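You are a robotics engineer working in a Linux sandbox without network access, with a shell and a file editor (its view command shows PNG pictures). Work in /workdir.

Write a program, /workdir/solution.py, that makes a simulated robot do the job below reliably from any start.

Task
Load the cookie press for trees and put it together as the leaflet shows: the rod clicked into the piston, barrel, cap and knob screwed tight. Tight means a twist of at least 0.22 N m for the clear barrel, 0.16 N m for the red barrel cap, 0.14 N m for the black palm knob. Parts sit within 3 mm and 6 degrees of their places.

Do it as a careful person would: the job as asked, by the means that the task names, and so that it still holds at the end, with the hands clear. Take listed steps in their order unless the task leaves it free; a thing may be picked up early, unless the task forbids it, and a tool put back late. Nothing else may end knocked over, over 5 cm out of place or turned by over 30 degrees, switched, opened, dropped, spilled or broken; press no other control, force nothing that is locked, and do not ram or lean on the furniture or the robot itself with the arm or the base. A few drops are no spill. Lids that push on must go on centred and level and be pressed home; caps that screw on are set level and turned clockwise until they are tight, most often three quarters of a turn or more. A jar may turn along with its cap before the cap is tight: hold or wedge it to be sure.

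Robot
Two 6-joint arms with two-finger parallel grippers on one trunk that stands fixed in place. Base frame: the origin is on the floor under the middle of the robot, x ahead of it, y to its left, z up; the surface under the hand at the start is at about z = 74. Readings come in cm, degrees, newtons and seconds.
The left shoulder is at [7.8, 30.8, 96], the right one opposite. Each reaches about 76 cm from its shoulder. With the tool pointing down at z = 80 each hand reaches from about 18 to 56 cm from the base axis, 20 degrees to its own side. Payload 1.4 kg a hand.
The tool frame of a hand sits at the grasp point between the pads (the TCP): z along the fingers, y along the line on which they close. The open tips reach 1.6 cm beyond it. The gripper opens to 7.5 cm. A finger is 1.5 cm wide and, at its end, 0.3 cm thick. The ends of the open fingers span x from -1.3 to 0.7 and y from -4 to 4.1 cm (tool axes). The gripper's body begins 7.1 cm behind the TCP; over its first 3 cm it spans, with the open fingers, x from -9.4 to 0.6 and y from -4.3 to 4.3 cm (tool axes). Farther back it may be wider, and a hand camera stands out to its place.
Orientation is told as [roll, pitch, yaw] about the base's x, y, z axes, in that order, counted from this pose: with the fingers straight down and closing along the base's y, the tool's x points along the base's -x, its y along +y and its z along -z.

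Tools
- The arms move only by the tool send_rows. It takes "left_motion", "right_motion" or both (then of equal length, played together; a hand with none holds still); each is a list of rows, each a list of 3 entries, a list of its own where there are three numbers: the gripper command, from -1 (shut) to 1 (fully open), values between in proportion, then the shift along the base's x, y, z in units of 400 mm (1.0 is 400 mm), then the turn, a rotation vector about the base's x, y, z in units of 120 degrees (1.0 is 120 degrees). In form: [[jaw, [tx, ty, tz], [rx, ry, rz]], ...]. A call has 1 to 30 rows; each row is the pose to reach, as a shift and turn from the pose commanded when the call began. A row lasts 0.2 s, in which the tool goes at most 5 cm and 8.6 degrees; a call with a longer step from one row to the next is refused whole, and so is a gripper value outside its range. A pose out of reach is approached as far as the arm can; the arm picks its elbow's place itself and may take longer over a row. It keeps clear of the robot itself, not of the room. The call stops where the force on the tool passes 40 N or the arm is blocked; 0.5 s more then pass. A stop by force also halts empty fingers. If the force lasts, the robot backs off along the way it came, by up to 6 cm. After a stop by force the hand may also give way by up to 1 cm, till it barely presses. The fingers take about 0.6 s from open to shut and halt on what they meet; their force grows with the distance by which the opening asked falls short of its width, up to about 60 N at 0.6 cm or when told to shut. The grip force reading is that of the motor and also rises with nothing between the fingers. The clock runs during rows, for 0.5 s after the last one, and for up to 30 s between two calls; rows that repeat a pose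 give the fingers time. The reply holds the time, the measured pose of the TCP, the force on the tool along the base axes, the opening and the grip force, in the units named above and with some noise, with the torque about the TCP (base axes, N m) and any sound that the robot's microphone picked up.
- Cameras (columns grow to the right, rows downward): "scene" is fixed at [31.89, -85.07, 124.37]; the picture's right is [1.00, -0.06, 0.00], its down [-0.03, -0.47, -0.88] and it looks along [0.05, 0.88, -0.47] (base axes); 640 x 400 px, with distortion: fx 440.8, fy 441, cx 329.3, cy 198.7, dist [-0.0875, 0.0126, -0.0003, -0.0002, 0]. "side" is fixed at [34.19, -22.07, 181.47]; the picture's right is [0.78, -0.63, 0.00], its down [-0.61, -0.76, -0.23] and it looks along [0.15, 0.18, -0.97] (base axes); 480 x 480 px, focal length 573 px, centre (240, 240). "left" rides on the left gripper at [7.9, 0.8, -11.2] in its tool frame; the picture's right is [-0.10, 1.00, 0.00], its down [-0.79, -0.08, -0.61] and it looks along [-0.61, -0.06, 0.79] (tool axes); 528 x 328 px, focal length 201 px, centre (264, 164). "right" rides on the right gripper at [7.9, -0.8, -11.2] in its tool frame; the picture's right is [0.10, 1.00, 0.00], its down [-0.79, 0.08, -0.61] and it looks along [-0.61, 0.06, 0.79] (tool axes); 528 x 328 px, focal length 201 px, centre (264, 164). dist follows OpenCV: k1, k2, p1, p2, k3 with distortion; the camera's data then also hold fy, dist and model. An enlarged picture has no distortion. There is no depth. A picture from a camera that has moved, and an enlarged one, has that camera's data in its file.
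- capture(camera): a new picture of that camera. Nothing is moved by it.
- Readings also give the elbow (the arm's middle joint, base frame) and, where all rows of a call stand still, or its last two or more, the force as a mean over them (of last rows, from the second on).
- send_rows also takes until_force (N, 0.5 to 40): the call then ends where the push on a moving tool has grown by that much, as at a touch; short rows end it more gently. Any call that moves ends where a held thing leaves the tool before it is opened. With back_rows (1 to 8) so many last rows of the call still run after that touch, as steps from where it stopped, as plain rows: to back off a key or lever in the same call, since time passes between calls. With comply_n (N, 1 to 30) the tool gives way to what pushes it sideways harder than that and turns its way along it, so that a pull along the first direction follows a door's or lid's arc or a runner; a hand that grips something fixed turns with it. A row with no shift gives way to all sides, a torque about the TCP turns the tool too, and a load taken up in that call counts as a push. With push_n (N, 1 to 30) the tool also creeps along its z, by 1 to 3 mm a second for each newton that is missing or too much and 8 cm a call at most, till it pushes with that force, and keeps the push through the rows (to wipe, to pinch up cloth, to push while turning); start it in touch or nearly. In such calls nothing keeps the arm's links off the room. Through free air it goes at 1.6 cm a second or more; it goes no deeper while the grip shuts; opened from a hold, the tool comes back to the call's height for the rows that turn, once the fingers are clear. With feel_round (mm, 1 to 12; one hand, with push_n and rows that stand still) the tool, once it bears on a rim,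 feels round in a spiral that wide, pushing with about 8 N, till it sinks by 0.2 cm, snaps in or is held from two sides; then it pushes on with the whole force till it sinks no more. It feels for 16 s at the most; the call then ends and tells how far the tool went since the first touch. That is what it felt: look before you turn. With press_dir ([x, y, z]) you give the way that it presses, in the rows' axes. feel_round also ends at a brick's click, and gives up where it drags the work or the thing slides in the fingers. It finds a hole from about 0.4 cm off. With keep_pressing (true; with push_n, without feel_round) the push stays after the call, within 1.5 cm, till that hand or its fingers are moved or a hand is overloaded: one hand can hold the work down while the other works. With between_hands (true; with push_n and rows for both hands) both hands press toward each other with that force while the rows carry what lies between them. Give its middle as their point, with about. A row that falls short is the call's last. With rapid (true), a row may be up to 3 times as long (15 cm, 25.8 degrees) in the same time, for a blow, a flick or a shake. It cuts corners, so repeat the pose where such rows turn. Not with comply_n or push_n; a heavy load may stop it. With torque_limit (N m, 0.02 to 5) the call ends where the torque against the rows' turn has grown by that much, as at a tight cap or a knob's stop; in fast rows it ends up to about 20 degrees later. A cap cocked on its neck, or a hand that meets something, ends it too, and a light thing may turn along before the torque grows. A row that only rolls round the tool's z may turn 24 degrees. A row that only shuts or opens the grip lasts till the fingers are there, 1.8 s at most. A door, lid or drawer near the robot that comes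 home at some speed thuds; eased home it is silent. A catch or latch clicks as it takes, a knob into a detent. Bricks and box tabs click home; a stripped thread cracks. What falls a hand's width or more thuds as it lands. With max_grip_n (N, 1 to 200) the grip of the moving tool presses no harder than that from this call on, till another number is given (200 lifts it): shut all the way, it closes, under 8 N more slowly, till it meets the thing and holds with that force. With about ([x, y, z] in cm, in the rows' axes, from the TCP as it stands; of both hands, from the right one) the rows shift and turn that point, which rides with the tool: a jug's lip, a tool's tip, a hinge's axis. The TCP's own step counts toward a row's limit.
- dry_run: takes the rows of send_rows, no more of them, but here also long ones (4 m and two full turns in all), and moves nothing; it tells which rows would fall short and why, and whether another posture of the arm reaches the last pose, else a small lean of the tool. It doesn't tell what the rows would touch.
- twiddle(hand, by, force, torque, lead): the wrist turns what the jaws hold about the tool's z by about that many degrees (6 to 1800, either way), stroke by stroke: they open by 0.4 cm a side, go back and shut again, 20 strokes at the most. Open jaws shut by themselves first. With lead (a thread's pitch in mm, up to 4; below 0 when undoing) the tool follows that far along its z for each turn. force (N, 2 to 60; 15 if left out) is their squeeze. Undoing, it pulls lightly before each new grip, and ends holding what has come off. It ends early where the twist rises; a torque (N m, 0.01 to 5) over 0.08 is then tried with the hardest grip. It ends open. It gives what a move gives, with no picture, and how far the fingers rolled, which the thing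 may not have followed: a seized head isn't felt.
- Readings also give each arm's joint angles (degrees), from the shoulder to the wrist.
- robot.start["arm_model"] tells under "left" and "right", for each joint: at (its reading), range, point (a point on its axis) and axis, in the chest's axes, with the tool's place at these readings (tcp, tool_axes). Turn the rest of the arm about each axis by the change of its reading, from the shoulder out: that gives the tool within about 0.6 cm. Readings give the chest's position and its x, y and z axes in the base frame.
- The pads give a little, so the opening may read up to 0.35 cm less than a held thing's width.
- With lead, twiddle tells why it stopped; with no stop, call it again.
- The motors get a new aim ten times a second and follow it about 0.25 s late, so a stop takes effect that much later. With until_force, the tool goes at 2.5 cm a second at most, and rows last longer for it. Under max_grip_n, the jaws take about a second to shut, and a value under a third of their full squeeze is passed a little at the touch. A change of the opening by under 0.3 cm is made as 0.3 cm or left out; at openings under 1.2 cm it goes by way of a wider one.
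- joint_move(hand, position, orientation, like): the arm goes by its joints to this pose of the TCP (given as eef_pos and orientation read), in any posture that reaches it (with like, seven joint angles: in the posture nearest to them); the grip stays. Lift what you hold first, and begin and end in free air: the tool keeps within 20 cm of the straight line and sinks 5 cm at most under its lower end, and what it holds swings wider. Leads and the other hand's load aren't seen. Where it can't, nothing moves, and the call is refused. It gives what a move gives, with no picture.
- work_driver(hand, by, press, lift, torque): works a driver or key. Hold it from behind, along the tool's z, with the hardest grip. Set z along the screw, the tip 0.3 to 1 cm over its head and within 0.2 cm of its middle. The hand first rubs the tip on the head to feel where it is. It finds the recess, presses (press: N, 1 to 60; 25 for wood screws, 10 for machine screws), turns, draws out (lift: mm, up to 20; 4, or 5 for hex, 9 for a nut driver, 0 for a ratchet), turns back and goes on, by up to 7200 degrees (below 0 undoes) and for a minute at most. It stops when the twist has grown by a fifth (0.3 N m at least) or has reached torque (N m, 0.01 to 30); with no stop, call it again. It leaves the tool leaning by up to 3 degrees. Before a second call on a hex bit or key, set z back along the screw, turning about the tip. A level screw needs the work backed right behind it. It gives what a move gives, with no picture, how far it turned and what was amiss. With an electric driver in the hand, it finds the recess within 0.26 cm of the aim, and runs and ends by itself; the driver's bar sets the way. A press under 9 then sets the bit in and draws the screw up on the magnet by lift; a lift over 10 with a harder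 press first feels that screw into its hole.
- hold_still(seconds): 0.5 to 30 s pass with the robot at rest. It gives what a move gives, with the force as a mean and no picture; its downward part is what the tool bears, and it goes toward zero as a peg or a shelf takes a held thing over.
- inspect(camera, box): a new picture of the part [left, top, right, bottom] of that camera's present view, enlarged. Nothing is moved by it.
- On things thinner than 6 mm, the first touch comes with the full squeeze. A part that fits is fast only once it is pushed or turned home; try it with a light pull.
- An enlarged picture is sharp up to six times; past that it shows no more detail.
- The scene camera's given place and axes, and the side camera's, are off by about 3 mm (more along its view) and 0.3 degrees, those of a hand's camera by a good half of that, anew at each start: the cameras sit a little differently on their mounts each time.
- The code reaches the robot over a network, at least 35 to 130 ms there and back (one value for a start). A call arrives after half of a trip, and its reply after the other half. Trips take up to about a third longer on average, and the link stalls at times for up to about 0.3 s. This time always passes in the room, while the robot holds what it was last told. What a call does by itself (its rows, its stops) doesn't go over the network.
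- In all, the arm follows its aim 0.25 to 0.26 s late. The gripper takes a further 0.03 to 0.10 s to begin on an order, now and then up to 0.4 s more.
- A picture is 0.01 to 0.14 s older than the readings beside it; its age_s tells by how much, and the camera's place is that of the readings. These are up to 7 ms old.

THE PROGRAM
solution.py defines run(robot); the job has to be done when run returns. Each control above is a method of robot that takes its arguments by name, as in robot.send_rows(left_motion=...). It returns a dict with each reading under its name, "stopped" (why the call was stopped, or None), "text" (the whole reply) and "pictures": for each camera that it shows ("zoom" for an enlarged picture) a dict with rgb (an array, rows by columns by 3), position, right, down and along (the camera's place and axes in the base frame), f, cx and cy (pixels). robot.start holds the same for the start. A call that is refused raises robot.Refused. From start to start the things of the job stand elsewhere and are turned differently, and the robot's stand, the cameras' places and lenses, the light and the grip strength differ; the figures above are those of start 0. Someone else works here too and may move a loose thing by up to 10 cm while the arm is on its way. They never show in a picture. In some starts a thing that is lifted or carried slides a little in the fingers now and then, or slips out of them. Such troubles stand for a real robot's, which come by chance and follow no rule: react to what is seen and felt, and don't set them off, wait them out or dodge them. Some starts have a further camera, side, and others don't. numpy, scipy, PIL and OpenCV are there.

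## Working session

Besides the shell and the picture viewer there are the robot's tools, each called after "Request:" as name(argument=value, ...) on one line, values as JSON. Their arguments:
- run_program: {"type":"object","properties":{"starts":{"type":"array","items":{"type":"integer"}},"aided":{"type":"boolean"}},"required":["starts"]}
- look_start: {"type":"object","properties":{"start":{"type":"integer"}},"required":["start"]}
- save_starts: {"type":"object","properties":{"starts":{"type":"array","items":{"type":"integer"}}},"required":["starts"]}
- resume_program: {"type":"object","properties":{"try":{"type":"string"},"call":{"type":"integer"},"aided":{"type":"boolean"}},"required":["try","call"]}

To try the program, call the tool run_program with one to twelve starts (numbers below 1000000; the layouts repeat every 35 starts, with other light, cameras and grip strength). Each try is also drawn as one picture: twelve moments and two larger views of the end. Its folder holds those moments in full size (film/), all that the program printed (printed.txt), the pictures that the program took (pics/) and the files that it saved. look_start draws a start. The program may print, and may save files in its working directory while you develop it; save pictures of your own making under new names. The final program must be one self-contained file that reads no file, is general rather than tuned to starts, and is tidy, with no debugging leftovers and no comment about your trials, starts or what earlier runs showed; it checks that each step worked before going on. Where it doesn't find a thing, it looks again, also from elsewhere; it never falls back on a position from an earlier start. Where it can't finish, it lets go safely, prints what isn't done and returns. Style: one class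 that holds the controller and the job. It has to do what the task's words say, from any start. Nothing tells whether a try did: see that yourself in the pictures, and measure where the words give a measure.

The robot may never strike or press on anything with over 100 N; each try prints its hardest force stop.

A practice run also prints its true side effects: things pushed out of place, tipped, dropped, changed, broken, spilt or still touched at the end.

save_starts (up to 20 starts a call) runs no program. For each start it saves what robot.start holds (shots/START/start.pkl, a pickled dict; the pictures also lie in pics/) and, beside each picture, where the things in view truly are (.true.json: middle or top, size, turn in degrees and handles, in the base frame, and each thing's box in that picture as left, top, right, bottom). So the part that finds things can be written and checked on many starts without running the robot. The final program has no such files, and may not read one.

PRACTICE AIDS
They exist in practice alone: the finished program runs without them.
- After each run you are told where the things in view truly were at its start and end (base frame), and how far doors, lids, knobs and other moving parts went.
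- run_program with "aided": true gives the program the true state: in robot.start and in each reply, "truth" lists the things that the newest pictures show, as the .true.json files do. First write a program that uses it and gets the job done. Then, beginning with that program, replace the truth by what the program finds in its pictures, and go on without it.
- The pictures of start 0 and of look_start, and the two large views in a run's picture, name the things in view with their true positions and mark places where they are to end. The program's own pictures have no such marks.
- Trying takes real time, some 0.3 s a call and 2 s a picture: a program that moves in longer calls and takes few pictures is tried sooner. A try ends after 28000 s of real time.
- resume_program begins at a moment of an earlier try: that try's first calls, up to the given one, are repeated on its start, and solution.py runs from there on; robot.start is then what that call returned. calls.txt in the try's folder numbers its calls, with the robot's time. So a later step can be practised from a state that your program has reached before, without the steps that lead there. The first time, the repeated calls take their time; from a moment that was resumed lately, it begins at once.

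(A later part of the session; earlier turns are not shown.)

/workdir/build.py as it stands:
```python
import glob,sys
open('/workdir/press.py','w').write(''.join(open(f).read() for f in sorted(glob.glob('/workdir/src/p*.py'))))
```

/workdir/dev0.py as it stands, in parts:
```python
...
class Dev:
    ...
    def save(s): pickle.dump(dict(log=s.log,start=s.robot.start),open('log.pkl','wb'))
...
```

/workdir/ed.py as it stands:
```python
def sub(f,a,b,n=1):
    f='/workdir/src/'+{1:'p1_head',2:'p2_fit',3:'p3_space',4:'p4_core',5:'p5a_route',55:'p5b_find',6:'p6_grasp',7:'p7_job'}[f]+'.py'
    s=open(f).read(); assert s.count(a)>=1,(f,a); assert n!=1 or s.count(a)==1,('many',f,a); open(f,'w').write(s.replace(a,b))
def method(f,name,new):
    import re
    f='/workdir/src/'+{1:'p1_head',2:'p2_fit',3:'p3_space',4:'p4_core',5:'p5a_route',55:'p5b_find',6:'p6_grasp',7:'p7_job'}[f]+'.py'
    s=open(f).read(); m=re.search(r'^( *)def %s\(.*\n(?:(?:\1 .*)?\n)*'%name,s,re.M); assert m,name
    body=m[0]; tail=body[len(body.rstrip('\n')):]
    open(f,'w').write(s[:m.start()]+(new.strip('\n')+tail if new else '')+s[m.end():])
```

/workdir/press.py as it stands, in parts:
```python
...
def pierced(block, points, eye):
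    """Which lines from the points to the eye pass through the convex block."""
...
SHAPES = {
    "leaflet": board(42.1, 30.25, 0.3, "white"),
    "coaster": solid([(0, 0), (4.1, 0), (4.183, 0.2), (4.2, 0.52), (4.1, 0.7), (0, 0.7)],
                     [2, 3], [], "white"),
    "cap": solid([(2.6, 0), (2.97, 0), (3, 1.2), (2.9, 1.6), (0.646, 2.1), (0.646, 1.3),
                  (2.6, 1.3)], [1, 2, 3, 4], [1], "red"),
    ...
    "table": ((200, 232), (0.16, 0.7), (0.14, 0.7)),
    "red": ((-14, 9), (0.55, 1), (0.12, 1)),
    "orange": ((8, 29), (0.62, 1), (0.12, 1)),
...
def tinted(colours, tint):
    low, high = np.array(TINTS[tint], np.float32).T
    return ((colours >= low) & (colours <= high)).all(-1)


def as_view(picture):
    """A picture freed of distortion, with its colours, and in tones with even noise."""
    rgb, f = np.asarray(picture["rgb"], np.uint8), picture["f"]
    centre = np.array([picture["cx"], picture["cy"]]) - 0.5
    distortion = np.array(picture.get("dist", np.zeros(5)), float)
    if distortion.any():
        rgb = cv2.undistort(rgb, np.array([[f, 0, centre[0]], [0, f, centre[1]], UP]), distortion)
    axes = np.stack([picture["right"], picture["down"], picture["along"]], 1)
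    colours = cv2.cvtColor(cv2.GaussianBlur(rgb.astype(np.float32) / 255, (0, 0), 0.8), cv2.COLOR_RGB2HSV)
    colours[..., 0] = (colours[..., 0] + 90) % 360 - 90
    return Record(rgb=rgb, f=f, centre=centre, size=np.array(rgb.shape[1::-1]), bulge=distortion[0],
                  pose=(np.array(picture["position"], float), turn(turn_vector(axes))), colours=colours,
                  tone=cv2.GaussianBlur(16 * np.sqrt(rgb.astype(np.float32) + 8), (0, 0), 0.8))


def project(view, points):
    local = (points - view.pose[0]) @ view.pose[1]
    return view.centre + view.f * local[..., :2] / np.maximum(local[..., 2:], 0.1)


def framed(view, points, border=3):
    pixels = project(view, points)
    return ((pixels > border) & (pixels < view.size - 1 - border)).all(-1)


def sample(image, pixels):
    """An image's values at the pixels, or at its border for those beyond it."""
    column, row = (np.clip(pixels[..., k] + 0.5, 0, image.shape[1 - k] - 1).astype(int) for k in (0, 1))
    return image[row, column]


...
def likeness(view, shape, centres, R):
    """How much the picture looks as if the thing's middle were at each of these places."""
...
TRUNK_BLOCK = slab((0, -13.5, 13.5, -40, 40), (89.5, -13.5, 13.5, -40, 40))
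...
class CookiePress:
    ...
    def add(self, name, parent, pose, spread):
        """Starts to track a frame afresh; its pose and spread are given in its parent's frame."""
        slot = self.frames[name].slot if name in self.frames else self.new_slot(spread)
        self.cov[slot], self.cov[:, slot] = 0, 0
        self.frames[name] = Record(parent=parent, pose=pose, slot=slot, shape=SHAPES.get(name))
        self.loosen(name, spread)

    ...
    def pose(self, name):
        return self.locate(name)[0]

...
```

```bash
cd /workdir; n=$(grep -n "^STEP 2" runs/035_start3/log.txt | cut -d: -f1); ./lg runs/035_start3 $n 200 | head -75
```

```text
STEP 2 lay the tree disc into the ring t77 wall 3
  @76 scene leaflet sup 0.94 sur 5 m1.0 sh1.0 leaflet c[72.97 27.61 87.29] tilt 59.9 true [75.5, 27.8, 87.3] tilt 0 yaw -91.0
  @76 scene star sup 0.88 sur 1 m0.0 sh1.0 star c[38.66 49.5  76.36] tilt 0.1 true [39.0, 49.5, 76.3] tilt 0 yaw -90.0
  @76 scene heart sup 0.86 sur 1 m0.6 sh1.0 heart c[33.95 30.19 74.81] tilt 14.1 true [34.3, 30.1, 74.7] tilt 14 yaw -107.0
  @76 scene holder sup 0.87 sur 4 m0.7 sh1.0 holder c[54.49 -2.09 75.51] tilt 0.1
  @76 scene dough sup 0.83 sur 1 m0.8 sh1.0 dough c[44.27 35.13 76.69] tilt 99.6 true [44.6, 35.1, 76.6] tilt 81 yaw 61.0
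  @76 scene disc sup 0.82 sur 9 m0.4 sh1.0 disc c[38.84 40.43 76.31] tilt 0.1 true [39.3, 40.4, 76.3] tilt 0 yaw -88.0
  @76 scene coaster sup 0.77 sur 2 m1.0 sh1.0 coaster c[53.05 37.83 74.38] tilt 0.2 true [53.5, 37.9, 74.3] tilt 0 yaw -84.0
  @76 scene knob sup 0.76 sur 0 m0.9 sh1.0 knob c[39.26 10.18 75.41] tilt 0.0 true [39.8, 10.2, 75.4] tilt 0 yaw 120.0
  @76 scene piston sup 0.75 sur 0 m0.8 sh1.0 piston c[51.17 13.86 75.14] tilt 0.1 true [51.7, 13.9, 75.1] tilt 0 yaw -17.0
  @76 scene cap sup 0.72 sur 1 m0.8 sh1.0 cap c[ 45.79 -35.18  75.06] tilt 0.1 true [46.5, -35.0, 75.0] tilt 0 yaw -44.0
  @76 scene ring sup 0.67 sur 10 m1.0 sh1.0 ring c[31.05 -3.35 75.33] tilt 0.1 true [32.1, -3.3, 75.3] tilt 0 yaw 155.0
  @76 scene barrel sup 0.68 sur 1 m1.0 sh0.9 barrel c[30.48 40.09 76.6 ] tilt 90.0 true [30.8, 39.7, 76.6] tilt 90 yaw -46.0
  @76 scene collar sup 0.77 sur 4 m0.5 sh0.7 collar c[ 49.61 -13.77  75.2 ] tilt 0.1 true [50.3, -13.9, 75.2] tilt 0 yaw -33.0
  @76 scene rod sup 0.64 sur 1 m1.0 sh0.8 rod c[54.42 -1.86 80.03] tilt 0.1 true [55.0, -2.0, 80.1] tilt 0 yaw -90.0
FETCH disc
TAKE disc left merit 9.3 tool z [ 0. -0. -1.]
#77 t82 send r n15 j1.00 d[ -4.91 -36.35  25.93]  p [26.71, -38.18, 106.38] F [0.5, 0.6, -0.6] T [-0.01, -0.04, 0.03] w 7.49 g 0.0  
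#78 t83 send l n2 j0.87 d[0. 0. 0.]  p [26.52, 37.97, 106.18] F [0.6, 0.5, -0.1] T [-0.01, -0.01, -0.01] w 6.98 g 0.1  
#79 t86 send l n10 j0.87 d[ 12.7    2.52 -23.5 ]  p [39.06, 40.28, 82.66] F [-4.4, -1.3, 0.2] T [-0.04, -0.05, -0.05] w 6.98 g 0.1  
  @80 left  disc sup 0.86 sur 4 m1.0 sh1.0 disc c[38.81 40.74 76.31] tilt 0.1 true [39.3, 40.4, 76.3] tilt 0 yaw -88.0
  @80 left  dough sup 0.85 sur 14 m1.0 sh1.0 dough c[44.16 35.38 76.67] tilt 99.6 true [44.6, 35.1, 76.6] tilt 81 yaw 61.0
  @80 left  barrel sup 0.79 sur 3 m1.0 sh0.9 barrel c[30.43 40.05 76.6 ] tilt 90.0 true [30.8, 39.7, 76.6] tilt 90 yaw -46.0
  @80 left  coaster sup 0.86 sur 8 m1.0 sh0.8 coaster c[53.02 38.14 74.39] tilt 0.3 true [53.5, 37.9, 74.3] tilt 0 yaw -84.0
  @80 left  star sup 0.79 sur 1 m1.0 sh0.6 star c[38.66 49.79 76.36] tilt 0.1 true [39.0, 49.5, 76.3] tilt 0 yaw -90.0
  @81 left  disc sup 0.68 sur 1 m1.0 sh1.0 disc c[38.85 40.75 76.31] tilt 0.1 true [39.3, 40.4, 76.3] tilt 0 yaw -88.0
  @82 scene disc sup 0.73 sur 3 m0.0 sh1.0 REJECT disc c[38.85 40.75 76.31] tilt 0.1 true [39.3, 40.4, 76.3] tilt 0 yaw -88.0
#83 t88 send l n4 j0.87 d[ 0.02  0.25 -4.04]  p [39.25, 40.63, 78.84] F [2.8, 1.5, -0.5] T [0.0, -0.04, 0.0] w 6.98 g 0.1  
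  @84 left  disc sup 0.73 sur 2 m1.0 sh1.0 disc c[38.84 40.78 76.31] tilt 0.2 true [39.3, 40.4, 76.3] tilt 0 yaw -88.0
#85 t90 send l n4 j0.87 d[-0.17  0.07 -1.37]  p [39.14, 40.59, 77.57] F [0.4, 0.3, 1.0] T [0.0, 0.0, 0.0] w 6.98 g 0.0  
#86 t91 send l n2 j0.87 d[-0.1  -0.06 -0.09]  p [38.97, 40.53, 77.36] F [-0.8, -0.9, 0.1] T [-0.04, 0.0, 0.0] w 6.98 g 0.1  
#87 t92 send l n2 j0.87 d[ 0.06 -0.    0.12]  p [38.96, 40.58, 77.37] F [-0.5, -0.6, 0.4] T [0.0, 0.0, 0.0] w 6.98 g 0.0  
#88 t93 send l n2 j0.87 d[ 0.07 -0.05  0.11]  p [39.01, 40.5, 77.36] F [-2.2, -1.3, 0.7] T [-0.03, -0.06, 0.03] w 6.98 g 0.0  
#89 t94 send l n2 j0.87 d[0.02 0.02 0.12]  p [38.99, 40.55, 77.4] F [-0.7, -0.8, -0.8] T [0.0, -0.03, -0.02] w 6.98 g 0.0  
#90 t96 send l n2 j-1.00 d[0. 0. 0.] {'max_grip_n': 20} p [39.03, 40.54, 77.51] F [-0.1, -0.4, -0.3] T [0.0, 0.0, -0.01] w 4.95 g 16.5  
#91 t98 send l n5 j-1.00 d[ 0.01 -0.02  5.01]  p [39.01, 40.45, 82.22] F [0.5, 0.0, -1.1] T [0.02, -0.01, -0.01] w 4.95 g 16.4  
  @92 left  disc sup 0.75 sur 1 m1.0 sh0.7 disc c[38.81 40.61 80.98] tilt 0.2 true [39.2, 40.4, 81.0] tilt 0 yaw -88.0
#93 t103 send l n21 j-1.00 d[ -7.51 -44.55  -1.58]  p [31.58, -3.99, 81.4] F [-2.8, 2.3, 0.2] T [0.03, -0.01, -0.03] w 4.95 g 16.7  
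  @94 left  disc sup 0.84 sur 0 m1.0 sh0.7 disc c[31.35 -3.07 80.03] tilt 0.4 true [31.9, -3.5, 80.0] tilt 1 yaw 152.0
  @95 left  ring sup 0.65 sur 9 m1.0 sh0.6 ring c[31.13 -3.28 75.36] tilt 0.2 true [32.1, -3.3, 75.3] tilt 0 yaw 155.0
  @96 scene disc sup 0.81 sur 6 m1.0 sh0.4 disc c[31.12 -3.51 79.92] tilt 0.8 true [31.9, -3.5, 80.0] tilt 1 yaw 152.0
#97 t104 send l n3 j-1.00 d[ 0.11  0.18 -2.17]  p [31.53, -3.78, 79.3] F [-0.8, 0.7, 1.5] T [0.0, 0.04, 0.04] w 4.95 g 16.8  
#98 t105 send l n2 j-1.00 d[ 0.28 -0.05 -0.08]  p [31.81, -3.98, 79.02] F [2.0, -1.6, -1.3] T [-0.03, 0.04, 0.01] w 4.95 g 17.0  
  @99 left  disc sup 0.85 sur 1 m1.0 sh0.7 disc c[31.33 -3.38 77.55] tilt 0.2 true [32.0, -3.5, 77.6] tilt 1 yaw 152.0
  @100 left  ring sup 0.48 sur 5 m1.0 sh0.4 REJECT ring c[31.23 -3.3  75.36] tilt 0.2 true [32.1, -3.3, 75.3] tilt 0 yaw 155.0
  @101 left  ring sup 0.59 sur 1 m1.0 sh0.4 ring c[31.33 -3.16 75.35] tilt 0.7 true [32.1, -3.3, 75.3] tilt 0 yaw 155.0
#102 t107 send l n2 j-1.00 d[ 0.02  0.22 -0.2 ]  p [31.88, -3.82, 78.84] F [0.3, -0.5, 1.0] T [0.03, 0.01, 0.03] w 4.95 g 16.7  
  @103 left  disc sup 0.85 sur 0 m1.0 sh0.7 disc c[31.41 -3.25 77.37] tilt 0.3 true [32.1, -3.4, 77.4] tilt 1 yaw 151.0
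  @104 left  ring sup 0.54 sur 0 m1.0 sh0.4 ring c[31.35 -3.17 75.34] tilt 0.8 true [32.1, -3.3, 75.3] tilt 0 yaw 155.0
#105 t108 send l n2 j-1.00 d[-0.04  0.1  -0.06]  p [31.81, -3.51, 78.54] F [0.5, -1.8, 0.7] T [0.0, 0.03, 0.0] w 4.95 g 16.4  
#106 t109 send l n2 j-1.00 d[ 0.14 -0.23  0.21]  p [31.96, -3.67, 78.79] F [-0.3, 0.5, -0.1] T [-0.02, 0.0, -0.01] w 4.95 g 16.7  
#107 t110 send l n2 j-1.00 d[-0.02 -0.08 -0.29]  p [31.99, -3.95, 78.62] F [-2.3, 3.7, 1.3] T [0.03, 0.01, -0.01] w 4.95 g 16.9  
#108 t111 send l n2 j-1.00 d[-0.05  0.19 -0.12]  p [32.02, -3.65, 78.44] F [1.5, -1.5, 1.1] T [0.05, 0.05, 0.01] w 4.95 g 16.2  
#109 t112 send l n2 j-1.00 d[-0.08 -0.12  0.06]  p [31.94, -3.61, 78.45] F [-1.0, 1.5, 0.2] T [-0.01, -0.01, 0.0] w 4.95 g 17.0  
#110 t113 send l n2 j-1.00 d[ 0.   -0.16  0.05]  p [31.95, -3.83, 78.48] F [-1.5, 2.7, -0.8] T [0.02, -0.03, 0.04] w 4.95 g 16.9  
#111 t114 send l n2 j0.53 d[0. 0. 0.]  p [32.03, -3.89, 78.54] F [0.0, 0.6, 0.6] T [-0.01, -0.05, -0.02] w 5.77 g 0.0  
#112 t115 send l n3 j0.53 d[-0.    0.01  1.86]  p [31.8, -3.67, 80.01] F [-0.2, -0.1, -1.3] T [0.02, -0.02, 0.01] w 5.77 g 0.1  
  @113 left  ring sup 0.68 sur 9 m1.0 sh0.7 ring c[31.23 -3.23 75.35] tilt 0.8 true [31.9, -3.5, 75.3] tilt 0 yaw 155.0
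  @114 left  disc sup 0.23 sur 7 m1.0 sh0.5 REJECT disc c[31.23 -3.23 75.4 ] tilt 0.8 true [32.1, -3.4, 76.0] tilt 21 yaw 151.0
FORGET disc lose
TROUBLE the disc does not sit in its place | confirm_seat:1716 < drop_in:1705
#115 t116 send l n2 j1.00 d[0. 0. 0.]  p [31.76, -3.67, 80.06] F [-0.5, -0.1, -0.4] T [0.0, 0.02, -0.04] w 7.49 g 0.1  
#116 t118 send r n2 j1.00 d[0. 0. 0.]  p [26.68, -38.19, 106.51] F [-0.2, -0.3, -1.1] T [0.0, 0.0, 0.01] w 7.49 g 0.2  
  @117 left  knob sup 0.82 sur 2 m0.9 sh0.8 knob c[39.16 10.38 75.4 ] tilt 0.0 true [39.8, 10.2, 75.4] tilt 0 yaw 120.0
  @117 left  ring sup 0.61 sur 1 m1.0 sh1.0 ring c[31.2  -3.2  75.39] tilt 0.7 true [31.9, -3.5, 75.3] tilt 0 yaw 155.0
  @117 left  rod sup 0.71 sur 2 m1.0 sh0.8 rod c[54.37 -1.87 80.03] tilt 0.2 true [55.0, -2.0, 80.1] tilt 0 yaw -90.0
  @117 left  holder sup 0.88 sur 1 m1.0 sh0.5 holder c[54.36 -1.88 75.5 ] tilt 0.1
  @118 left  disc sup 0.67 sur 4 m1.0 sh0.8 disc c[31.45 -3.15 76.  ] tilt 20.9 true [32.1, -3.4, 76.0] tilt 21 yaw 151.0
  @119 scene leaflet sup 0.94 sur 4 m0.9 sh1.0 leaflet c[72.91 27.79 87.29] tilt 59.9 true [75.5, 27.8, 87.3] tilt 0 yaw -91.0
  @119 scene star sup 0.87 sur 1 m0.0 sh1.0 star c[38.61 49.71 76.36] tilt 0.2 true [39.0, 49.5, 76.3] tilt 0 yaw -90.0
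  @119 scene heart sup 0.86 sur 0 m0.7 sh1.0 heart c[33.86 30.4  74.79] tilt 14.2 true [34.3, 30.1, 74.7] tilt 14 yaw -107.0
  @119 scene holder sup 0.87 sur 2 m0.6 sh1.0 holder c[54.33 -1.9  75.5 ] tilt 0.0
  @119 scene dough sup 0.82 sur 1 m0.8 sh1.0 dough c[44.14 35.3  76.65] tilt 99.7 true [44.6, 35.1, 76.6] tilt 81 yaw 61.0
  @119 scene coaster sup 0.77 sur 1 m1.0 sh1.0 coaster c[52.96 38.05 74.39] tilt 0.3 true [53.5, 37.9, 74.3] tilt 0 yaw -84.0
  @119 scene piston sup 0.76 sur 0 m0.8 sh1.0 piston c[51.05 14.05 75.14] tilt 0.1 true [51.7, 13.9, 75.1] tilt 0 yaw -17.0
```

```bash
cd /workdir; for d in runs/035_* runs/032_*; do echo -n "$(basename $d) "; grep "max_grip_n': 60" $d/log.txt | grep -o "g [0-9.]*" | cut -c3- | sort -n | awk '{a[NR]=$1} END{print a[1],a[int(NR/2)+1],a[NR]}'; done; grep -nE "piston|^STEP|TROUBLE" runs/035_start19/log.txt | sed -n '1,400p' | grep -E "piston" | head -12 | cut -c1-200; echo; grep -nE "collar" runs/035_start24/log.txt | head -14 | cut -c1-200;  n=$(grep -n "^STEP 5" runs/035_start19/log.txt | cut -d: -f1); ./lg runs/035_start19 $n 130 | grep -v "^  @" | head -24
```

```text
035_start15 49.5 50.0 50.6
035_start17 53.2 53.9 54.7
035_start19 49.1 49.9 50.4
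035_start20 57.4 57.9 58.3
035_start24 56.4 56.9 57.4
035_start29 55.6 55.9 57.3
035_start3   
035_start7 53.5 53.9 54.9
032_start13 56.2 56.9 57.5
032_start16 54.3 54.9 55.3
032_start21 55.3 55.9 56.6
032_start24   
032_start29 55.2 56.0 56.6
032_start3   
032_start7 53.6 53.9 54.1
032_start9 49.1 49.9 51.0
401:STEP 5 put the piston in t380 wall 14
606:TROUBLE the piston is nowhere to be seen | find:1369 < in_place:1690 < drop_in:1698
658:  @389 left  piston sup 0.91 sur 5 m0.5 sh1.0 d[-0.74  0.51  0.01] r[-0.06  0.03 -0.23] piston c[21.26 -1.49 75.1 ] tilt 0.0 true [21.5, -1.2, 75.1] tilt 0 yaw -137.0 0.08s
665:  @390 scene piston sup 0.73 sur 3 m0.3 sh1.0 d[-0.05  0.04  0.04] r[ 0.    0.01 -0.  ] piston c[21.22 -1.45 75.13] tilt 0.0 true [21.5, -1.2, 75.1] tilt 0 yaw -137.0 0.03s
672:FETCH piston
673:TAKE piston left merit 8.4 tool z [-0. -0. -1.]
676:  @393 left  piston sup 0.75 sur 1 m0.4 sh1.0 d[ 0.12 -0.11  0.07] r[-0.24 -0.14 -0.21] piston c[21.23 -1.45 75.13] tilt 0.1 true [21.5, -1.2, 75.1] tilt 0 yaw -137.0 0.08s
683:  @394 left  piston sup 0.89 sur 0 m0.3 sh1.0 d[-0.   -0.01 -0.02] r[ 0.01 -0.04 -0.58] piston c[21.25 -1.45 75.13] tilt 0.1 true [21.5, -1.2, 75.1] tilt 0 yaw -137.0 0.09s
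684:  @395 scene piston sup 0.87 sur 1 m0.3 sh1.0 d[-0.02  0.    0.01] r[0.1  0.07 0.02] piston c[21.23 -1.45 75.14] tilt 0.1 true [21.5, -1.2, 75.1] tilt 0 yaw -137.0 0.08s
687:  @397 left  piston sup 0.90 sur 1 m0.3 sh1.0 d[-0.03 -0.06 -0.  ] r[-0.05 -0.03  0.66] piston c[21.21 -1.46 75.14] tilt 0.0 true [21.5, -1.2, 75.1] tilt 0 yaw -137.0 0.10s
708:  @412 left  piston sup 0.85 sur 27 m0.4 sh0.7 d[ 0.36 -0.1   0.62] r[1.19 0.38 0.14] piston c[21.39 -1.37 80.28] tilt 1.9 true [21.7, -1.1, 80.4] tilt 2 yaw -137.0 0.07s
710:  @414 left  piston sup 0.86 sur 1 m0.7 sh0.7 d[0.01 0.02 0.05] r[-0.27  0.01 -1.82] piston c[30.89  3.32 89.56] tilt 1.1 true [31.1, 3.5, 89.6] tilt 1 yaw -167.0 0.07s

732:STEP 8 slide the collar on t655 wall 25
936:TROUBLE the collar is nowhere to be seen | find:1369 < in_place:1690 < drop_in:1698
1148:TROUBLE the collar is nowhere to be seen | find:1369 < in_place:1690 < drop_in:1698
1361:TROUBLE the collar is nowhere to be seen | find:1369 < in_place:1690 < drop_in:1698
1569:TROUBLE the collar is nowhere to be seen | find:1369 < in_place:1690 < drop_in:1698
1779:TROUBLE the collar is nowhere to be seen | find:1369 < in_place:1690 < drop_in:1698
1806:  @793 scene collar sup 0.91 sur 2 m0.9 sh1.0 d[ 0.42 -0.41  0.01] r[-0.15  0.02 -0.09] collar c[ 19.42 -22.4   75.2 ] tilt 0.1 true [19.5, -22.2, 75.2] tilt 0 yaw -90.0 0.10s
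1812:  @794 scene collar sup 0.77 sur 0 m0.7 sh1.0 d[-0.01  0.01  0.  ] r[-0.02 -0.02  0.01] collar c[ 19.41 -22.4   75.21] tilt 0.1 true [19.5, -22.2, 75.2] tilt 0 yaw -90.0 0.03s
1820:FETCH collar
1821:TROUBLE no hand can take the collar | fetch:1592 < fetch:119 < insert:1665 < drop_in:1699
1829:  @797 scene collar sup 0.78 sur 0 m0.7 sh1.0 d[-0.01  0.01  0.  ] r[-0.02 -0.01  0.01] collar c[ 19.4  -22.39  75.21] tilt 0.1 true [19.5, -22.2, 75.2] tilt 0 yaw -90.0 0.02s
1837:FETCH collar
1838:TROUBLE no hand can take the collar | fetch:1592 < fetch:119 < insert:1665 < drop_in:1699
1846:  @800 scene collar sup 0.77 sur 0 m0.7 sh1.0 d[ 0. -0.  0.] r[-0.02 -0.01  0.02] collar c[ 19.41 -22.39  75.21] tilt 0.1 true [19.5, -22.2, 75.2] tilt 0 yaw -90.0 0.03s
STEP 5 put the piston in t380 wall 14
#315 t387 send l n11 j0.30 d[-3.71 35.38 16.84]  p [26.64, 38.56, 106.17] F [1.9, -0.5, 0.4] T [0.04, -0.03, 0.08] w 4.9 g 0.0  
#319 t391 send l n6 j0.30 d[  0.66 -12.14  -6.17]  p [27.17, 26.47, 100.56] F [0.1, 0.8, 1.3] T [-0.03, 0.02, 0.0] w 4.9 g 0.2  
#322 t395 send l n6 j0.30 d[ 9.42 -2.19  5.78]  p [36.43, 24.46, 105.9] F [-1.4, 0.2, -2.3] T [0.04, 0.06, 0.03] w 4.9 g 0.1  
#325 t398 send l n5 j0.30 d[ -0.18 -14.37  -1.8 ]  p [36.34, 9.79, 104.52] F [-3.7, 2.7, -3.6] T [-0.05, 0.0, 0.01] w 4.9 g 0.1  
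#328 t402 send l n8 j0.30 d[ 6.1  26.71 -4.45]  p [42.68, 36.7, 99.99] F [1.3, 0.1, 1.2] T [0.01, 0.0, 0.04] w 4.9 g 0.0  
#330 t406 send l n14 j0.30 d[-10.4  -14.54  -1.87]  p [32.25, 22.14, 97.85] F [-0.5, -1.1, -0.2] T [0.02, -0.02, 0.05] w 4.9 g 0.3
#333 t410 send l n14 j0.30 d[-5.7  16.6   8.34]  p [26.53, 38.75, 106.22] F [0.5, -0.6, -0.3] T [0.03, 0.01, -0.03] w 4.9 g 0.0  
#334 t412 send r n6 j1.00 d[ 0.67 11.81 -5.54]  p [27.02, -26.23, 100.44] F [-1.3, -0.8, -2.3] T [0.06, -0.01, 0.03] w 7.49 g 0.1 
#337 t415 send r n6 j1.00 d[9.35 2.07 5.43]  p [36.41, -24.25, 105.52] F [-1.9, -0.1, -3.2] T [-0.02, -0.01, -0.04] w 7.49 g 0.1  
#339 t418 send r n5 j1.00 d[-0.08 13.79 -1.52]  p [36.46, -10.38, 104.15] F [-0.8, -1.0, -0.9] T [0.01, 0.0, 0.03] w 7.49 g 0.1  
#341 t422 send r n8 j1.00 d[  5.68 -25.57  -4.25]  p [42.11, -35.98, 99.73] F [-4.4, 1.4, -1.7] T [-0.03, -0.03, -0.08] w 7.49 g 0
#343 t426 send r n14 j1.00 d[-9.71 13.89 -1.75]  p [32.42, -21.93, 97.92] F [1.6, 0.4, 0.3] T [-0.02, 0.01, 0.01] w 7.49 g 0.0  
#345 t431 send r n14 j1.00 d[ -6.04 -15.81   7.91]  p [26.43, -37.74, 105.98] F [3.1, -0.9, 2.8] T [0.02, 0.03, 0.04] w 7.49 g 0.1
#349 t436 send l n14 j0.30 d[  5.71 -16.6   -8.2 ]  p [32.19, 22.25, 98.3] F [-2.2, 1.3, -1.6] T [0.01, 0.05, 0.03] w 4.9 g 0.0  
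#352 t441 send l n14 j0.30 d[10.41 14.14  1.78]  p [42.46, 36.23, 99.75] F [2.3, -0.4, 0.7] T [0.03, -0.06, -0.03] w 4.9 g 0.0  
#354 t444 send l n8 j0.30 d[ -6.22 -26.24   4.42]  p [36.31, 9.91, 104.43] F [3.4, -2.3, 2.9] T [0.01, 0.05, -0.01] w 4.9 g 0.0  
#356 t447 send l n5 j0.30 d[ 0.25 14.34  1.88]  p [36.67, 24.28, 106.21] F [1.4, -0.3, 1.2] T [-0.01, 0.06, 0.06] w 4.9 g 0.0  
#358 t449 send l n6 j0.30 d[-9.4   2.12 -6.3 ]  p [27.28, 26.26, 100.06] F [-0.4, -0.2, -0.1] T [0.01, -0.02, -0.03] w 4.9 g 0.0  
#361 t453 send l n6 j0.30 d[-0.82 12.58  6.17]  p [26.26, 39.04, 106.01] F [0.6, 0.1, 0.5] T [-0.01, 0.06, 0.0] w 4.9 g 0.1  
#362 t457 send r n14 j1.00 d[ 5.96 15.7  -8.05]  p [32.16, -22.05, 97.88] F [1.7, 0.1, 0.0] T [0.03, 0.01, -0.02] w 7.49 g 0.0  
#365 t462 send r n14 j1.00 d[ 10.09 -13.82   2.01]  p [42.35, -35.74, 99.89] F [-3.8, 1.5, -3.2] T [0.0, 0.01, -0.02] w 7.49 g 0.2
#368 t465 send r n8 j1.00 d[-5.93 25.4   4.07]  p [36.51, -10.58, 103.75] F [3.9, 3.2, 3.2] T [-0.01, 0.04, 0.05] w 7.49 g 0.1  
#370 t468 send r n5 j1.00 d[ -0.16 -13.46   2.04]  p [36.37, -23.95, 105.81] F [1.9, 0.4, 2.0] T [-0.01, 0.01, -0.06] w 7.49 g 0.0
```

```bash
cd /workdir; ls runs/035_start19/pics | sed -n '1,12p' | tr '\n' ' '; ls runs/035_start19/pics | wc -l; ls runs/035_start19/pics/*.png | grep -E "/(3[0-9][0-9])_" | grep -v zoom | xargs -n1 basename | tr '\n' ' '; cat sv.py | head -40; cat mont.py
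```

```text
000_left.json 000_left.png 000_right.json 000_right.png 000_scene.json 000_scene.png 000_side.json 000_side.png 003_scene.json 003_scene.png 004_zoom.json 004_zoom.png 688
307_scene.png 312_left.png 345_left.png 346_right.png 349_scene.png 353_scene.png 357_left.png 360_left.png 363_left.png 366_left.png 368_left.png 373_right.png 376_right.png 378_right.png 380_right.png 382_right.png 384_scene.png 388_left.png 391_left.png 393_left.png 395_left.png 397_left.png from dev import *
import glob
class Replay:
    """serves the survey pictures; zooms are cut from the 3x tiles"""
    Refused=RuntimeError
    def __init__(s,k):
        s.d=pickle.load(open(glob.glob('/workdir/runs/02[45]_start%d/survey.pkl'%k)[0],'rb')); s.start=dict(s.d['start'],truth=list(s.d['truth'].values())); s.v=None
    def goto(s,i):
        s.v=s.d['views'][i]; s.pics=[dict(p,rgb=cv2.imdecode(p['rgb'],1)) for p in s.v['pics']]; return s.v
    def capture(s,camera): return {'pictures':{camera:s.pics[0]}}
    def inspect(s,camera,box):
        b=s.pics[0]; k=b.get('dist',[0])[0]; c=np.array([b['cx'],b['cy']]); q=(np.array(box,float).reshape(2,2)-c)/b['f']; q=q*(1-k*(q*q).sum(1,keepdims=True))
        f=min(s.pics[1]['f'],640/(q[1,0]-q[0,0]),400/(q[1,1]-q[0,1])); size=np.round((q[1]-q[0])*f).astype(int); cc=-q[0]*f
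        def warp(p,im,**k):
            r=f/p['f']; return cv2.warpAffine(im,np.array([[r,0,cc[0]-.5-r*(p['cx']-.5)],[0,r,cc[1]-.5-r*(p['cy']-.5)]]),tuple(int(x) for x in size),**k)
        out=warp(b,as_view(b).rgb)
        for p in s.pics[1:]:
            m=warp(p,np.ones(p['rgb'].shape[:2],np.float32))>.999
            if m.any(): out[m]=warp(p,p['rgb'])[m]
        return {'pictures':{'zoom':dict(rgb=out,f=f,cx=cc[0],cy=cc[1],**{n:b[n] for n in('position','right','down','along')})}}
class O(Dev):
    overlays=False
    def rating(s,view,name,guess):
        r=super().rating(view,name,guess); f=s.last_fit; T=s.robot.truth.get(name)
        s.log('   rate',name,'f%.0f'%view.f,guess[0],'ax',guess[1][:,2],guess[2],'%.2f'%r,'' if f is None else 'sup %.2f sur %.0f m%.1f sh%.1f'%(f.support,f.surprise,f.match,f.share),'err %.1f'%np.linalg.norm(guess[0]-T['centre']) if T else ''); return r
if __name__=='__main__':
  for k in eval(sys.argv[1]):
    os.makedirs('/tmp/o%d'%k,exist_ok=True); os.chdir('/tmp/o%d'%k); rp=Replay(k); s=O(rp); t=time.time(); out=[]; ims=[]
    for i in eval(sys.argv[2]) if len(sys.argv)>2 else (0,1,2,4,5):
        v=rp.goto(i); s.note(v['reading']); c=v['camera']; s.log('VIEW',i,c)
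        s.scan(c); bad=[]
        for n in SHAPES:
            if n not in s.parts(): bad.append('-'+n); continue
            T=s.robot.truth.get(n)
            if T and n!='leaflet':
                e=np.linalg.norm(middle(SHAPES[n],s.pose(n))-T['centre'])
                if e>(2.2 if i==0 else 1.3): bad.append('%s!%.0f'%(n,e))
        out.append(' '.join(bad))
        v=s.snap(c); im=v.rgb.copy()
        for n in s.parts():
import sys
from PIL import Image, ImageDraw
def mont(files,out,cols=2,scale=1.0,label=True):
    ims=[Image.open(f).convert('RGB') for f in files]
    ims=[i.resize((int(i.width*scale),int(i.height*scale)),Image.LANCZOS) for i in ims]
    w=max(i.width for i in ims);h=max(i.height for i in ims)
    rows=(len(ims)+cols-1)//cols
    M=Image.new('RGB',(w*cols,h*rows))
    for k,i in enumerate(ims):
        if label: ImageDraw.Draw(i).text((3,3),'/'.join(files[k].split('/')[-3::2]),fill=(255,255,0))
        M.paste(i,((k%cols)*w,(k//cols)*h))
    M.save(out)
if __name__=='__main__':
    mont(sys.argv[4:],sys.argv[1],int(sys.argv[2]),float(sys.argv[3]))
```

```bash
cd /workdir; cat > t15.py <<'EOF'
from dev import *
import json,glob
from PIL import Image
def load(f):
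    j=json.load(open(f[:-4]+'.json')); j['rgb']=np.array(Image.open(f).convert('RGB')); return as_view(j)
if __name__=='__main__':
  run,name,c=sys.argv[1],sys.argv[2],np.array(eval(sys.argv[3])); lo,hi=eval(sys.argv[4]); out=[]; seen=set()
  for f in sorted(glob.glob('runs/%s/pics/*.png'%run)):
    b=os.path.basename(f)
    if 'zoom' in b or not lo<=int(b[:3])<=hi: continue
    v=load(f); key=tuple(np.round(v.pose[0]/3))
    if not framed(v,c[None],0)[0] or key in seen: continue
    seen.add(key); x,y=project(v,c[None])[0].astype(int); S=SHAPES[name]
    near=c+np.array([(i,j,0) for i in np.arange(-2,2.1,.5) for j in np.arange(-2,2.1,.5)])
    m=likeness(v,S,near,np.eye(3)); k=m.argmax(); col=sample(v.colours,project(v,near[k][None]))[0]
    print(b,v.pose[0].round(),x,y,'like %.2f'%m.max(),col,'trunk',pierced(TRUNK_BLOCK,c[None],v.pose[0]))
    im=np.pad(v.rgb,((50,50),(50,50),(0,0)))[y:y+100,x:x+100]; im=cv2.resize(im,None,fx=2,fy=2); cv2.putText(im,b[:-4],(2,12),0,.45,(255,255,0),1); out.append(im)
  while len(out)%5: out.append(0*out[0])
  Image.fromarray(np.vstack([np.hstack(out[i:i+5]) for i in range(0,len(out),5)])).save('/tmp/m_%s.png'%name)
EOF
python t15.py 035_start19 piston "[21.5,-1.2,75.1]" "0,430"; python t15.py 035_start24 collar "[19.5,-22.2,75.2]" "0,640"; python mont.py /tmp/m.png 1 1 /tmp/m_piston.png /tmp/m_collar.png
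```

```text
000_right.png [ 23. -14. 110.] 357 10 like 1.02 [29.13  0.31  0.22] trunk [False]
000_scene.png [ 31. -75. 113.] 222 258 like 0.69 [221.63   0.05   0.36] trunk [False]
000_side.png [ 61.  42. 203.] 325 195 like 0.62 [267.38   0.02   0.75] trunk [False]
022_left.png [ 20.  28. 111.] 100 74 like 0.92 [25.78  0.26  0.22] trunk [False]
033_right.png [ 19. -28. 112.] 411 71 like 0.87 [221.38   0.2    0.21] trunk [False]
312_left.png [23. 22. 96.] 42 59 like 0.92 [26.11  0.09  0.62] trunk [False]
345_left.png [23. 12. 98.] 162 37 like 0.89 [28.17  0.12  0.63] trunk [False]
357_left.png [ 19.  29. 112.] 99 76 like 1.03 [27.95  0.18  0.5 ] trunk [False]
368_left.png [ 32.  30. 109.] 207 179 like 0.11 [-10.39   0.06   0.12] trunk [False]
373_right.png [ 20. -29. 112.] 403 87 like 1.09 [218.21   0.21   0.33] trunk [False]
382_right.png [ 33. -30. 109.] 311 170 like 0.74 [220.22   0.17   0.44] trunk [False]
388_left.png [ 31.  30. 109.] 206 177 like 0.06 [-2.99  0.08  0.11] trunk [False]
427_left.png [ 20.  29. 111.] 94 77 like 1.00 [22.45  0.27  0.1 ] trunk [False]
000_scene.png [ 65. -73. 121.] 184 277 like 0.67 [9.95 0.97 0.19] trunk [False]
000_side.png [ -2.  15. 179.] 371 313 like 0.97 [1.69 0.82 0.01] trunk [False]
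018_left.png [ 19.  28. 111.] 3 96 like 0.62 [9.82 0.96 0.21] trunk [False]
030_right.png [ 19. -28. 111.] 301 16 like 0.75 [12.3   0.89  0.21] trunk [False]
568_right.png [ 30.  -1. 111.] 158 156 like 0.78 [3.67 0.97 0.05] trunk [False]
574_left.png [ 20.  28. 111.] 3 115 like 0.63 [13.23  0.76  0.27] trunk [False]
578_left.png [ 27.  15. 113.] 12 11 like 0.50 [209.12   0.56   0.11] trunk [False]
582_left.png [ 32.  30. 109.] 212 236 like 0.50 [216.49   0.48   0.07] trunk [False]
594_right.png [ 32. -30. 109.] 348 57 like 0.86 [3.74 0.91 0.03] trunk [False]
607_left.png [ 20.  29. 111.] 9 114 like 0.63 [14.25  0.88  0.22] trunk [False]
610_right.png [ 31. -29. 109.] 346 55 like 0.72 [3.78 0.79 0.02] trunk [False]
```

View /tmp/m.png

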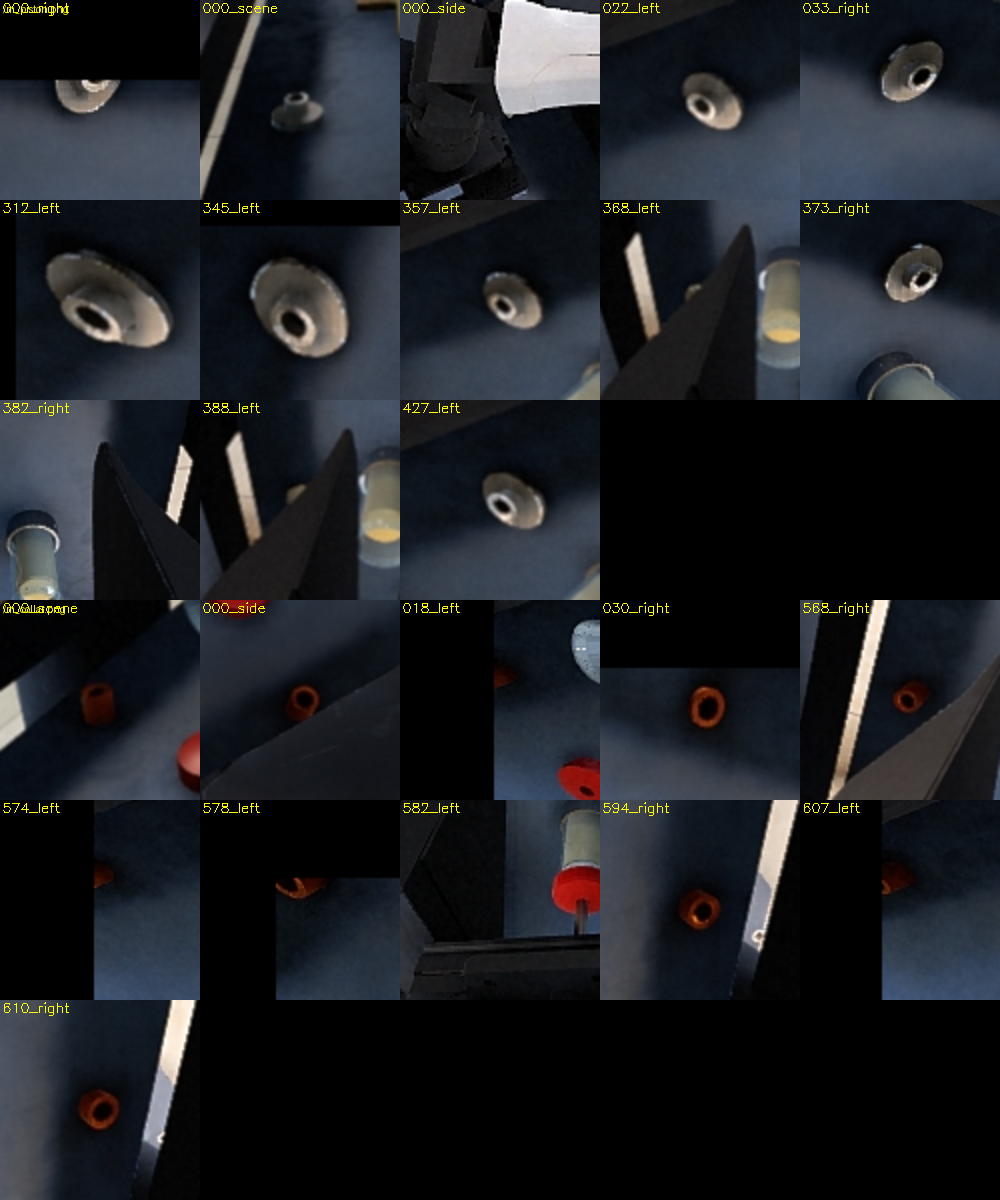

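```bash
cd /workdir; sed -n '40,60p' sv.py; ls runs/02[45]_*/survey.pkl | wc -l; cat > e43.py <<'EOF'
from ed import *
sub(2,'''    "red": (''','''    "shade": ((203, 235), (0.3, 0.85), (0.03, 0.7)),
    "red": (''')
sub(2,'''def as_view(picture):''','''def colours_of(rgb, f):
    """Hue, saturation and brightness, made brighter where the table round about lies in shadow."""
    colours = cv2.cvtColor(cv2.GaussianBlur(rgb.astype(np.float32) / 255, (0, 0), 0.8), cv2.COLOR_RGB2HSV)
    colours[..., 0] = (colours[..., 0] + 90) % 360 - 90
    table, window = tinted(colours, "shade").astype(np.float32), (int(0.14 * f),) * 2
    light, share = (cv2.blur(cv2.blur(image, window), window) for image in (table * colours[..., 2], table))
    colours[..., 2] = np.minimum(colours[..., 2] * np.maximum(0.25 * (share + 0.03) / (light + 0.01), 1), 1)
    return colours


def as_view(picture):''')
sub(2,'''    colours = cv2.cvtColor(cv2.GaussianBlur(rgb.astype(np.float32) / 255, (0, 0), 0.8), cv2.COLOR_RGB2HSV)
    colours[..., 0] = (colours[..., 0] + 90) % 360 - 90
    return Record(rgb=rgb,''','''    return Record(rgb=rgb,''')
sub(2,"colours=colours,\n","colours=colours_of(rgb, f),\n")
EOF
L=$(ls runs/02[45]_*/survey.pkl | sed 's/.*start//; s/\/.*//' | sort -n | tr '\n' ','); echo $L; mkdir -p /tmp/base; cp press.py dev.py sv.py /tmp/base/; (cd /tmp/base; timeout 560 python sv.py "[$L]" > /tmp/sv_base.txt 2>&1 &); python e43.py; python build.py; python t15.py 035_start19 piston "[21.5,-1.2,75.1]" "0,430" | cut -c1-60; python t15.py 035_start24 collar "[19.5,-22.2,75.2]" "0,640"| cut -c1-60; timeout 540 python sv.py "[$L]" > /tmp/sv_new.txt 2>&1; cat /tmp/sv_base.txt; echo; cat /tmp/sv_new.txt
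```

```text
        for n in s.parts():
            pose=s.pose(n); e=visible_outline(v,SHAPES[n],pose,lambda p:np.zeros(len(p),bool),400 if SHAPES[n].flat else 50)
            for x,y in np.round(project(v,e.points@pose[1].T+pose[0])).astype(int): im[y,x]=(0,255,0)
        cv2.putText(im,'%d/%d'%(k,i),(3,15),0,.6,(255,255,0),2); cv2.imwrite('/workdir/v/sv_%02d_%d.png'%(k,i),im[...,::-1])
    s.checkpoint('survey') if 0 else pickle.dump({k:v for k,v in s.__dict__.items() if k not in('robot','last_fit')}|{'_n':0},open('ck.pkl','wb'))
    print(k,'%.0fs'%(time.time()-t),' | '.join(out),flush=True)
12
0,1,2,3,4,5,6,7,8,9,10,11,
000_right.png [ 23. -14. 110.] 357 10 like 1.07 [22.2   0.08
000_scene.png [ 31. -75. 113.] 222 258 like 1.00 [195.53   0
000_side.png [ 61.  42. 203.] 325 195 like 0.81 [238.23   0.
022_left.png [ 20.  28. 111.] 100 74 like 1.31 [32.05  0.12 
033_right.png [ 19. -28. 112.] 411 71 like 1.23 [29.67  0.05
312_left.png [23. 22. 96.] 42 59 like 1.17 [27.02  0.07  0.2
345_left.png [23. 12. 98.] 162 37 like 1.29 [26.89  0.32  0.
357_left.png [ 19.  29. 112.] 99 76 like 1.22 [27.95  0.18  
368_left.png [ 32.  30. 109.] 207 179 like 0.69 [-5.15  0.06
373_right.png [ 20. -29. 112.] 403 87 like 1.30 [218.21   0.
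382_right.png [ 33. -30. 109.] 311 170 like 0.74 [220.22   0
388_left.png [ 31.  30. 109.] 206 177 like 0.58 [35.77  0.27
427_left.png [ 20.  29. 111.] 94 77 like 1.28 [21.62  0.07  
000_scene.png [ 65. -73. 121.] 184 277 like 0.92 [7.88 0.99 
000_side.png [ -2.  15. 179.] 371 313 like 1.06 [1.69 0.82 0
018_left.png [ 19.  28. 111.] 3 96 like 1.01 [9.82 0.96 0.47
030_right.png [ 19. -28. 111.] 301 16 like 1.22 [13.15  0.88
568_right.png [ 30.  -1. 111.] 158 156 like 1.28 [3.67 0.97 
574_left.png [ 20.  28. 111.] 3 115 like 0.96 [13.72  0.95  
578_left.png [ 27.  15. 113.] 12 11 like 0.94 [17.81  0.83  
582_left.png [ 32.  30. 109.] 212 236 like 0.50 [216.49   0.
594_right.png [ 32. -30. 109.] 348 57 like 1.36 [3.74 0.91 0
607_left.png [ 20.  29. 111.] 9 114 like 0.80 [3.76 0.61 0.2
610_right.png [ 31. -29. 109.] 346 55 like 1.22 [3.78 0.79 0
0 17s -star |  |  |  | 
1 17s -rack -collar |  |  |  | 
2 17s -star |  |  |  | 
3 16s -disc -star -heart -rack -collar |  |  |  | 
4 16s  |  |  |  | 
5 17s -star |  |  |  | 
6 15s -star |  |  |  | 
7 17s  |  |  |  | 
8 19s  |  |  |  | 
9 18s -rod | -rod |  |  | 
10 18s  |  |  |  | 
11 18s  |  |  |  | 

0 17s disc!4 -star | disc!4 | disc!4 |  | 
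1 16s -rack -collar |  |  |  | 
2 17s -star |  |  |  | 
3 16s -disc -star -heart -rack -collar |  |  |  | 
4 17s  |  |  |  | 
5 17s -star |  |  |  | 
6 15s -star |  |  |  | 
7 17s  |  |  |  | 
8 19s  |  |  |  | 
9 18s -rod | -rod |  |  | 
10 18s  |  |  |  | 
11 18s  |  |  |  | 
```

```bash
cd /workdir; grep -E "VIEW|disc" /tmp/o0/log.txt | cut -c1-190 | head -30; echo; python - <<'EOF'
from PIL import Image
ims=[Image.open('/workdir/v/sv_00_%d.png'%i) for i in (0,1,2)]
M=Image.new('RGB',(640+528,660)); M.paste(ims[0],(0,0)); M.paste(ims[1],(640,0)); M.paste(ims[2],(640,330)); M.save('/tmp/m.png')
EOF
```

```text
VIEW 0 scene
   rate disc f441 [39.   30.   76.35] ax [0. 0. 1.] 0 0.77 sup 0.77 sur 0 m0.8 sh1.0 err 1.0
   rate disc f1171 [39.   30.   76.35] ax [0. 0. 1.] 0 0.70 sup 0.70 sur 1 m1.0 sh1.0 err 1.0
   rate disc f1171 [39.   30.   76.35] ax [0. 0. 1.] 1 0.70 sup 0.80 sur 4 m1.0 sh1.0 err 1.0
  @5 scene disc sup 0.80 sur 4 m1.0 sh1.0 d[ 0.08  4.61 -1.59] r[ 1.71 -0.92  0.  ] disc c[39.06 34.57 74.8 ] tilt 1.9 true [39.0, 31.0, 76.3] tilt 0 yaw -90.0 0.06s
VIEW 1 left
VIEW 2 left
VIEW 4 right
  @22 right disc sup 0.83 sur 15 m1.0 sh1.0 d[-0.08 -3.41  1.36] r[-1.16  0.17 -0.14] disc c[39.16 31.04 76.22] tilt 0.7 true [39.0, 31.0, 76.3] tilt 0 yaw -90.0 0.07s
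VIEW 5 right
  @24 right disc sup 0.85 sur 1 m1.0 sh0.6 d[-0.03 -0.02 -0.01] r[-0.06  0.26 -0.25] disc c[39.11 30.82 76.29] tilt 0.5 true [39.0, 31.0, 76.3] tilt 0 yaw -90.0 0.05s
  @24 right disc sup 0.85 sur 2 m1.0 sh0.6 d[-0.06 -0.03 -0.02] r[-0.02  0.03 -0.02] disc c[39.19 30.86 76.32] tilt 0.1 true [39.0, 31.0, 76.3] tilt 0 yaw -90.0 0.05s
```

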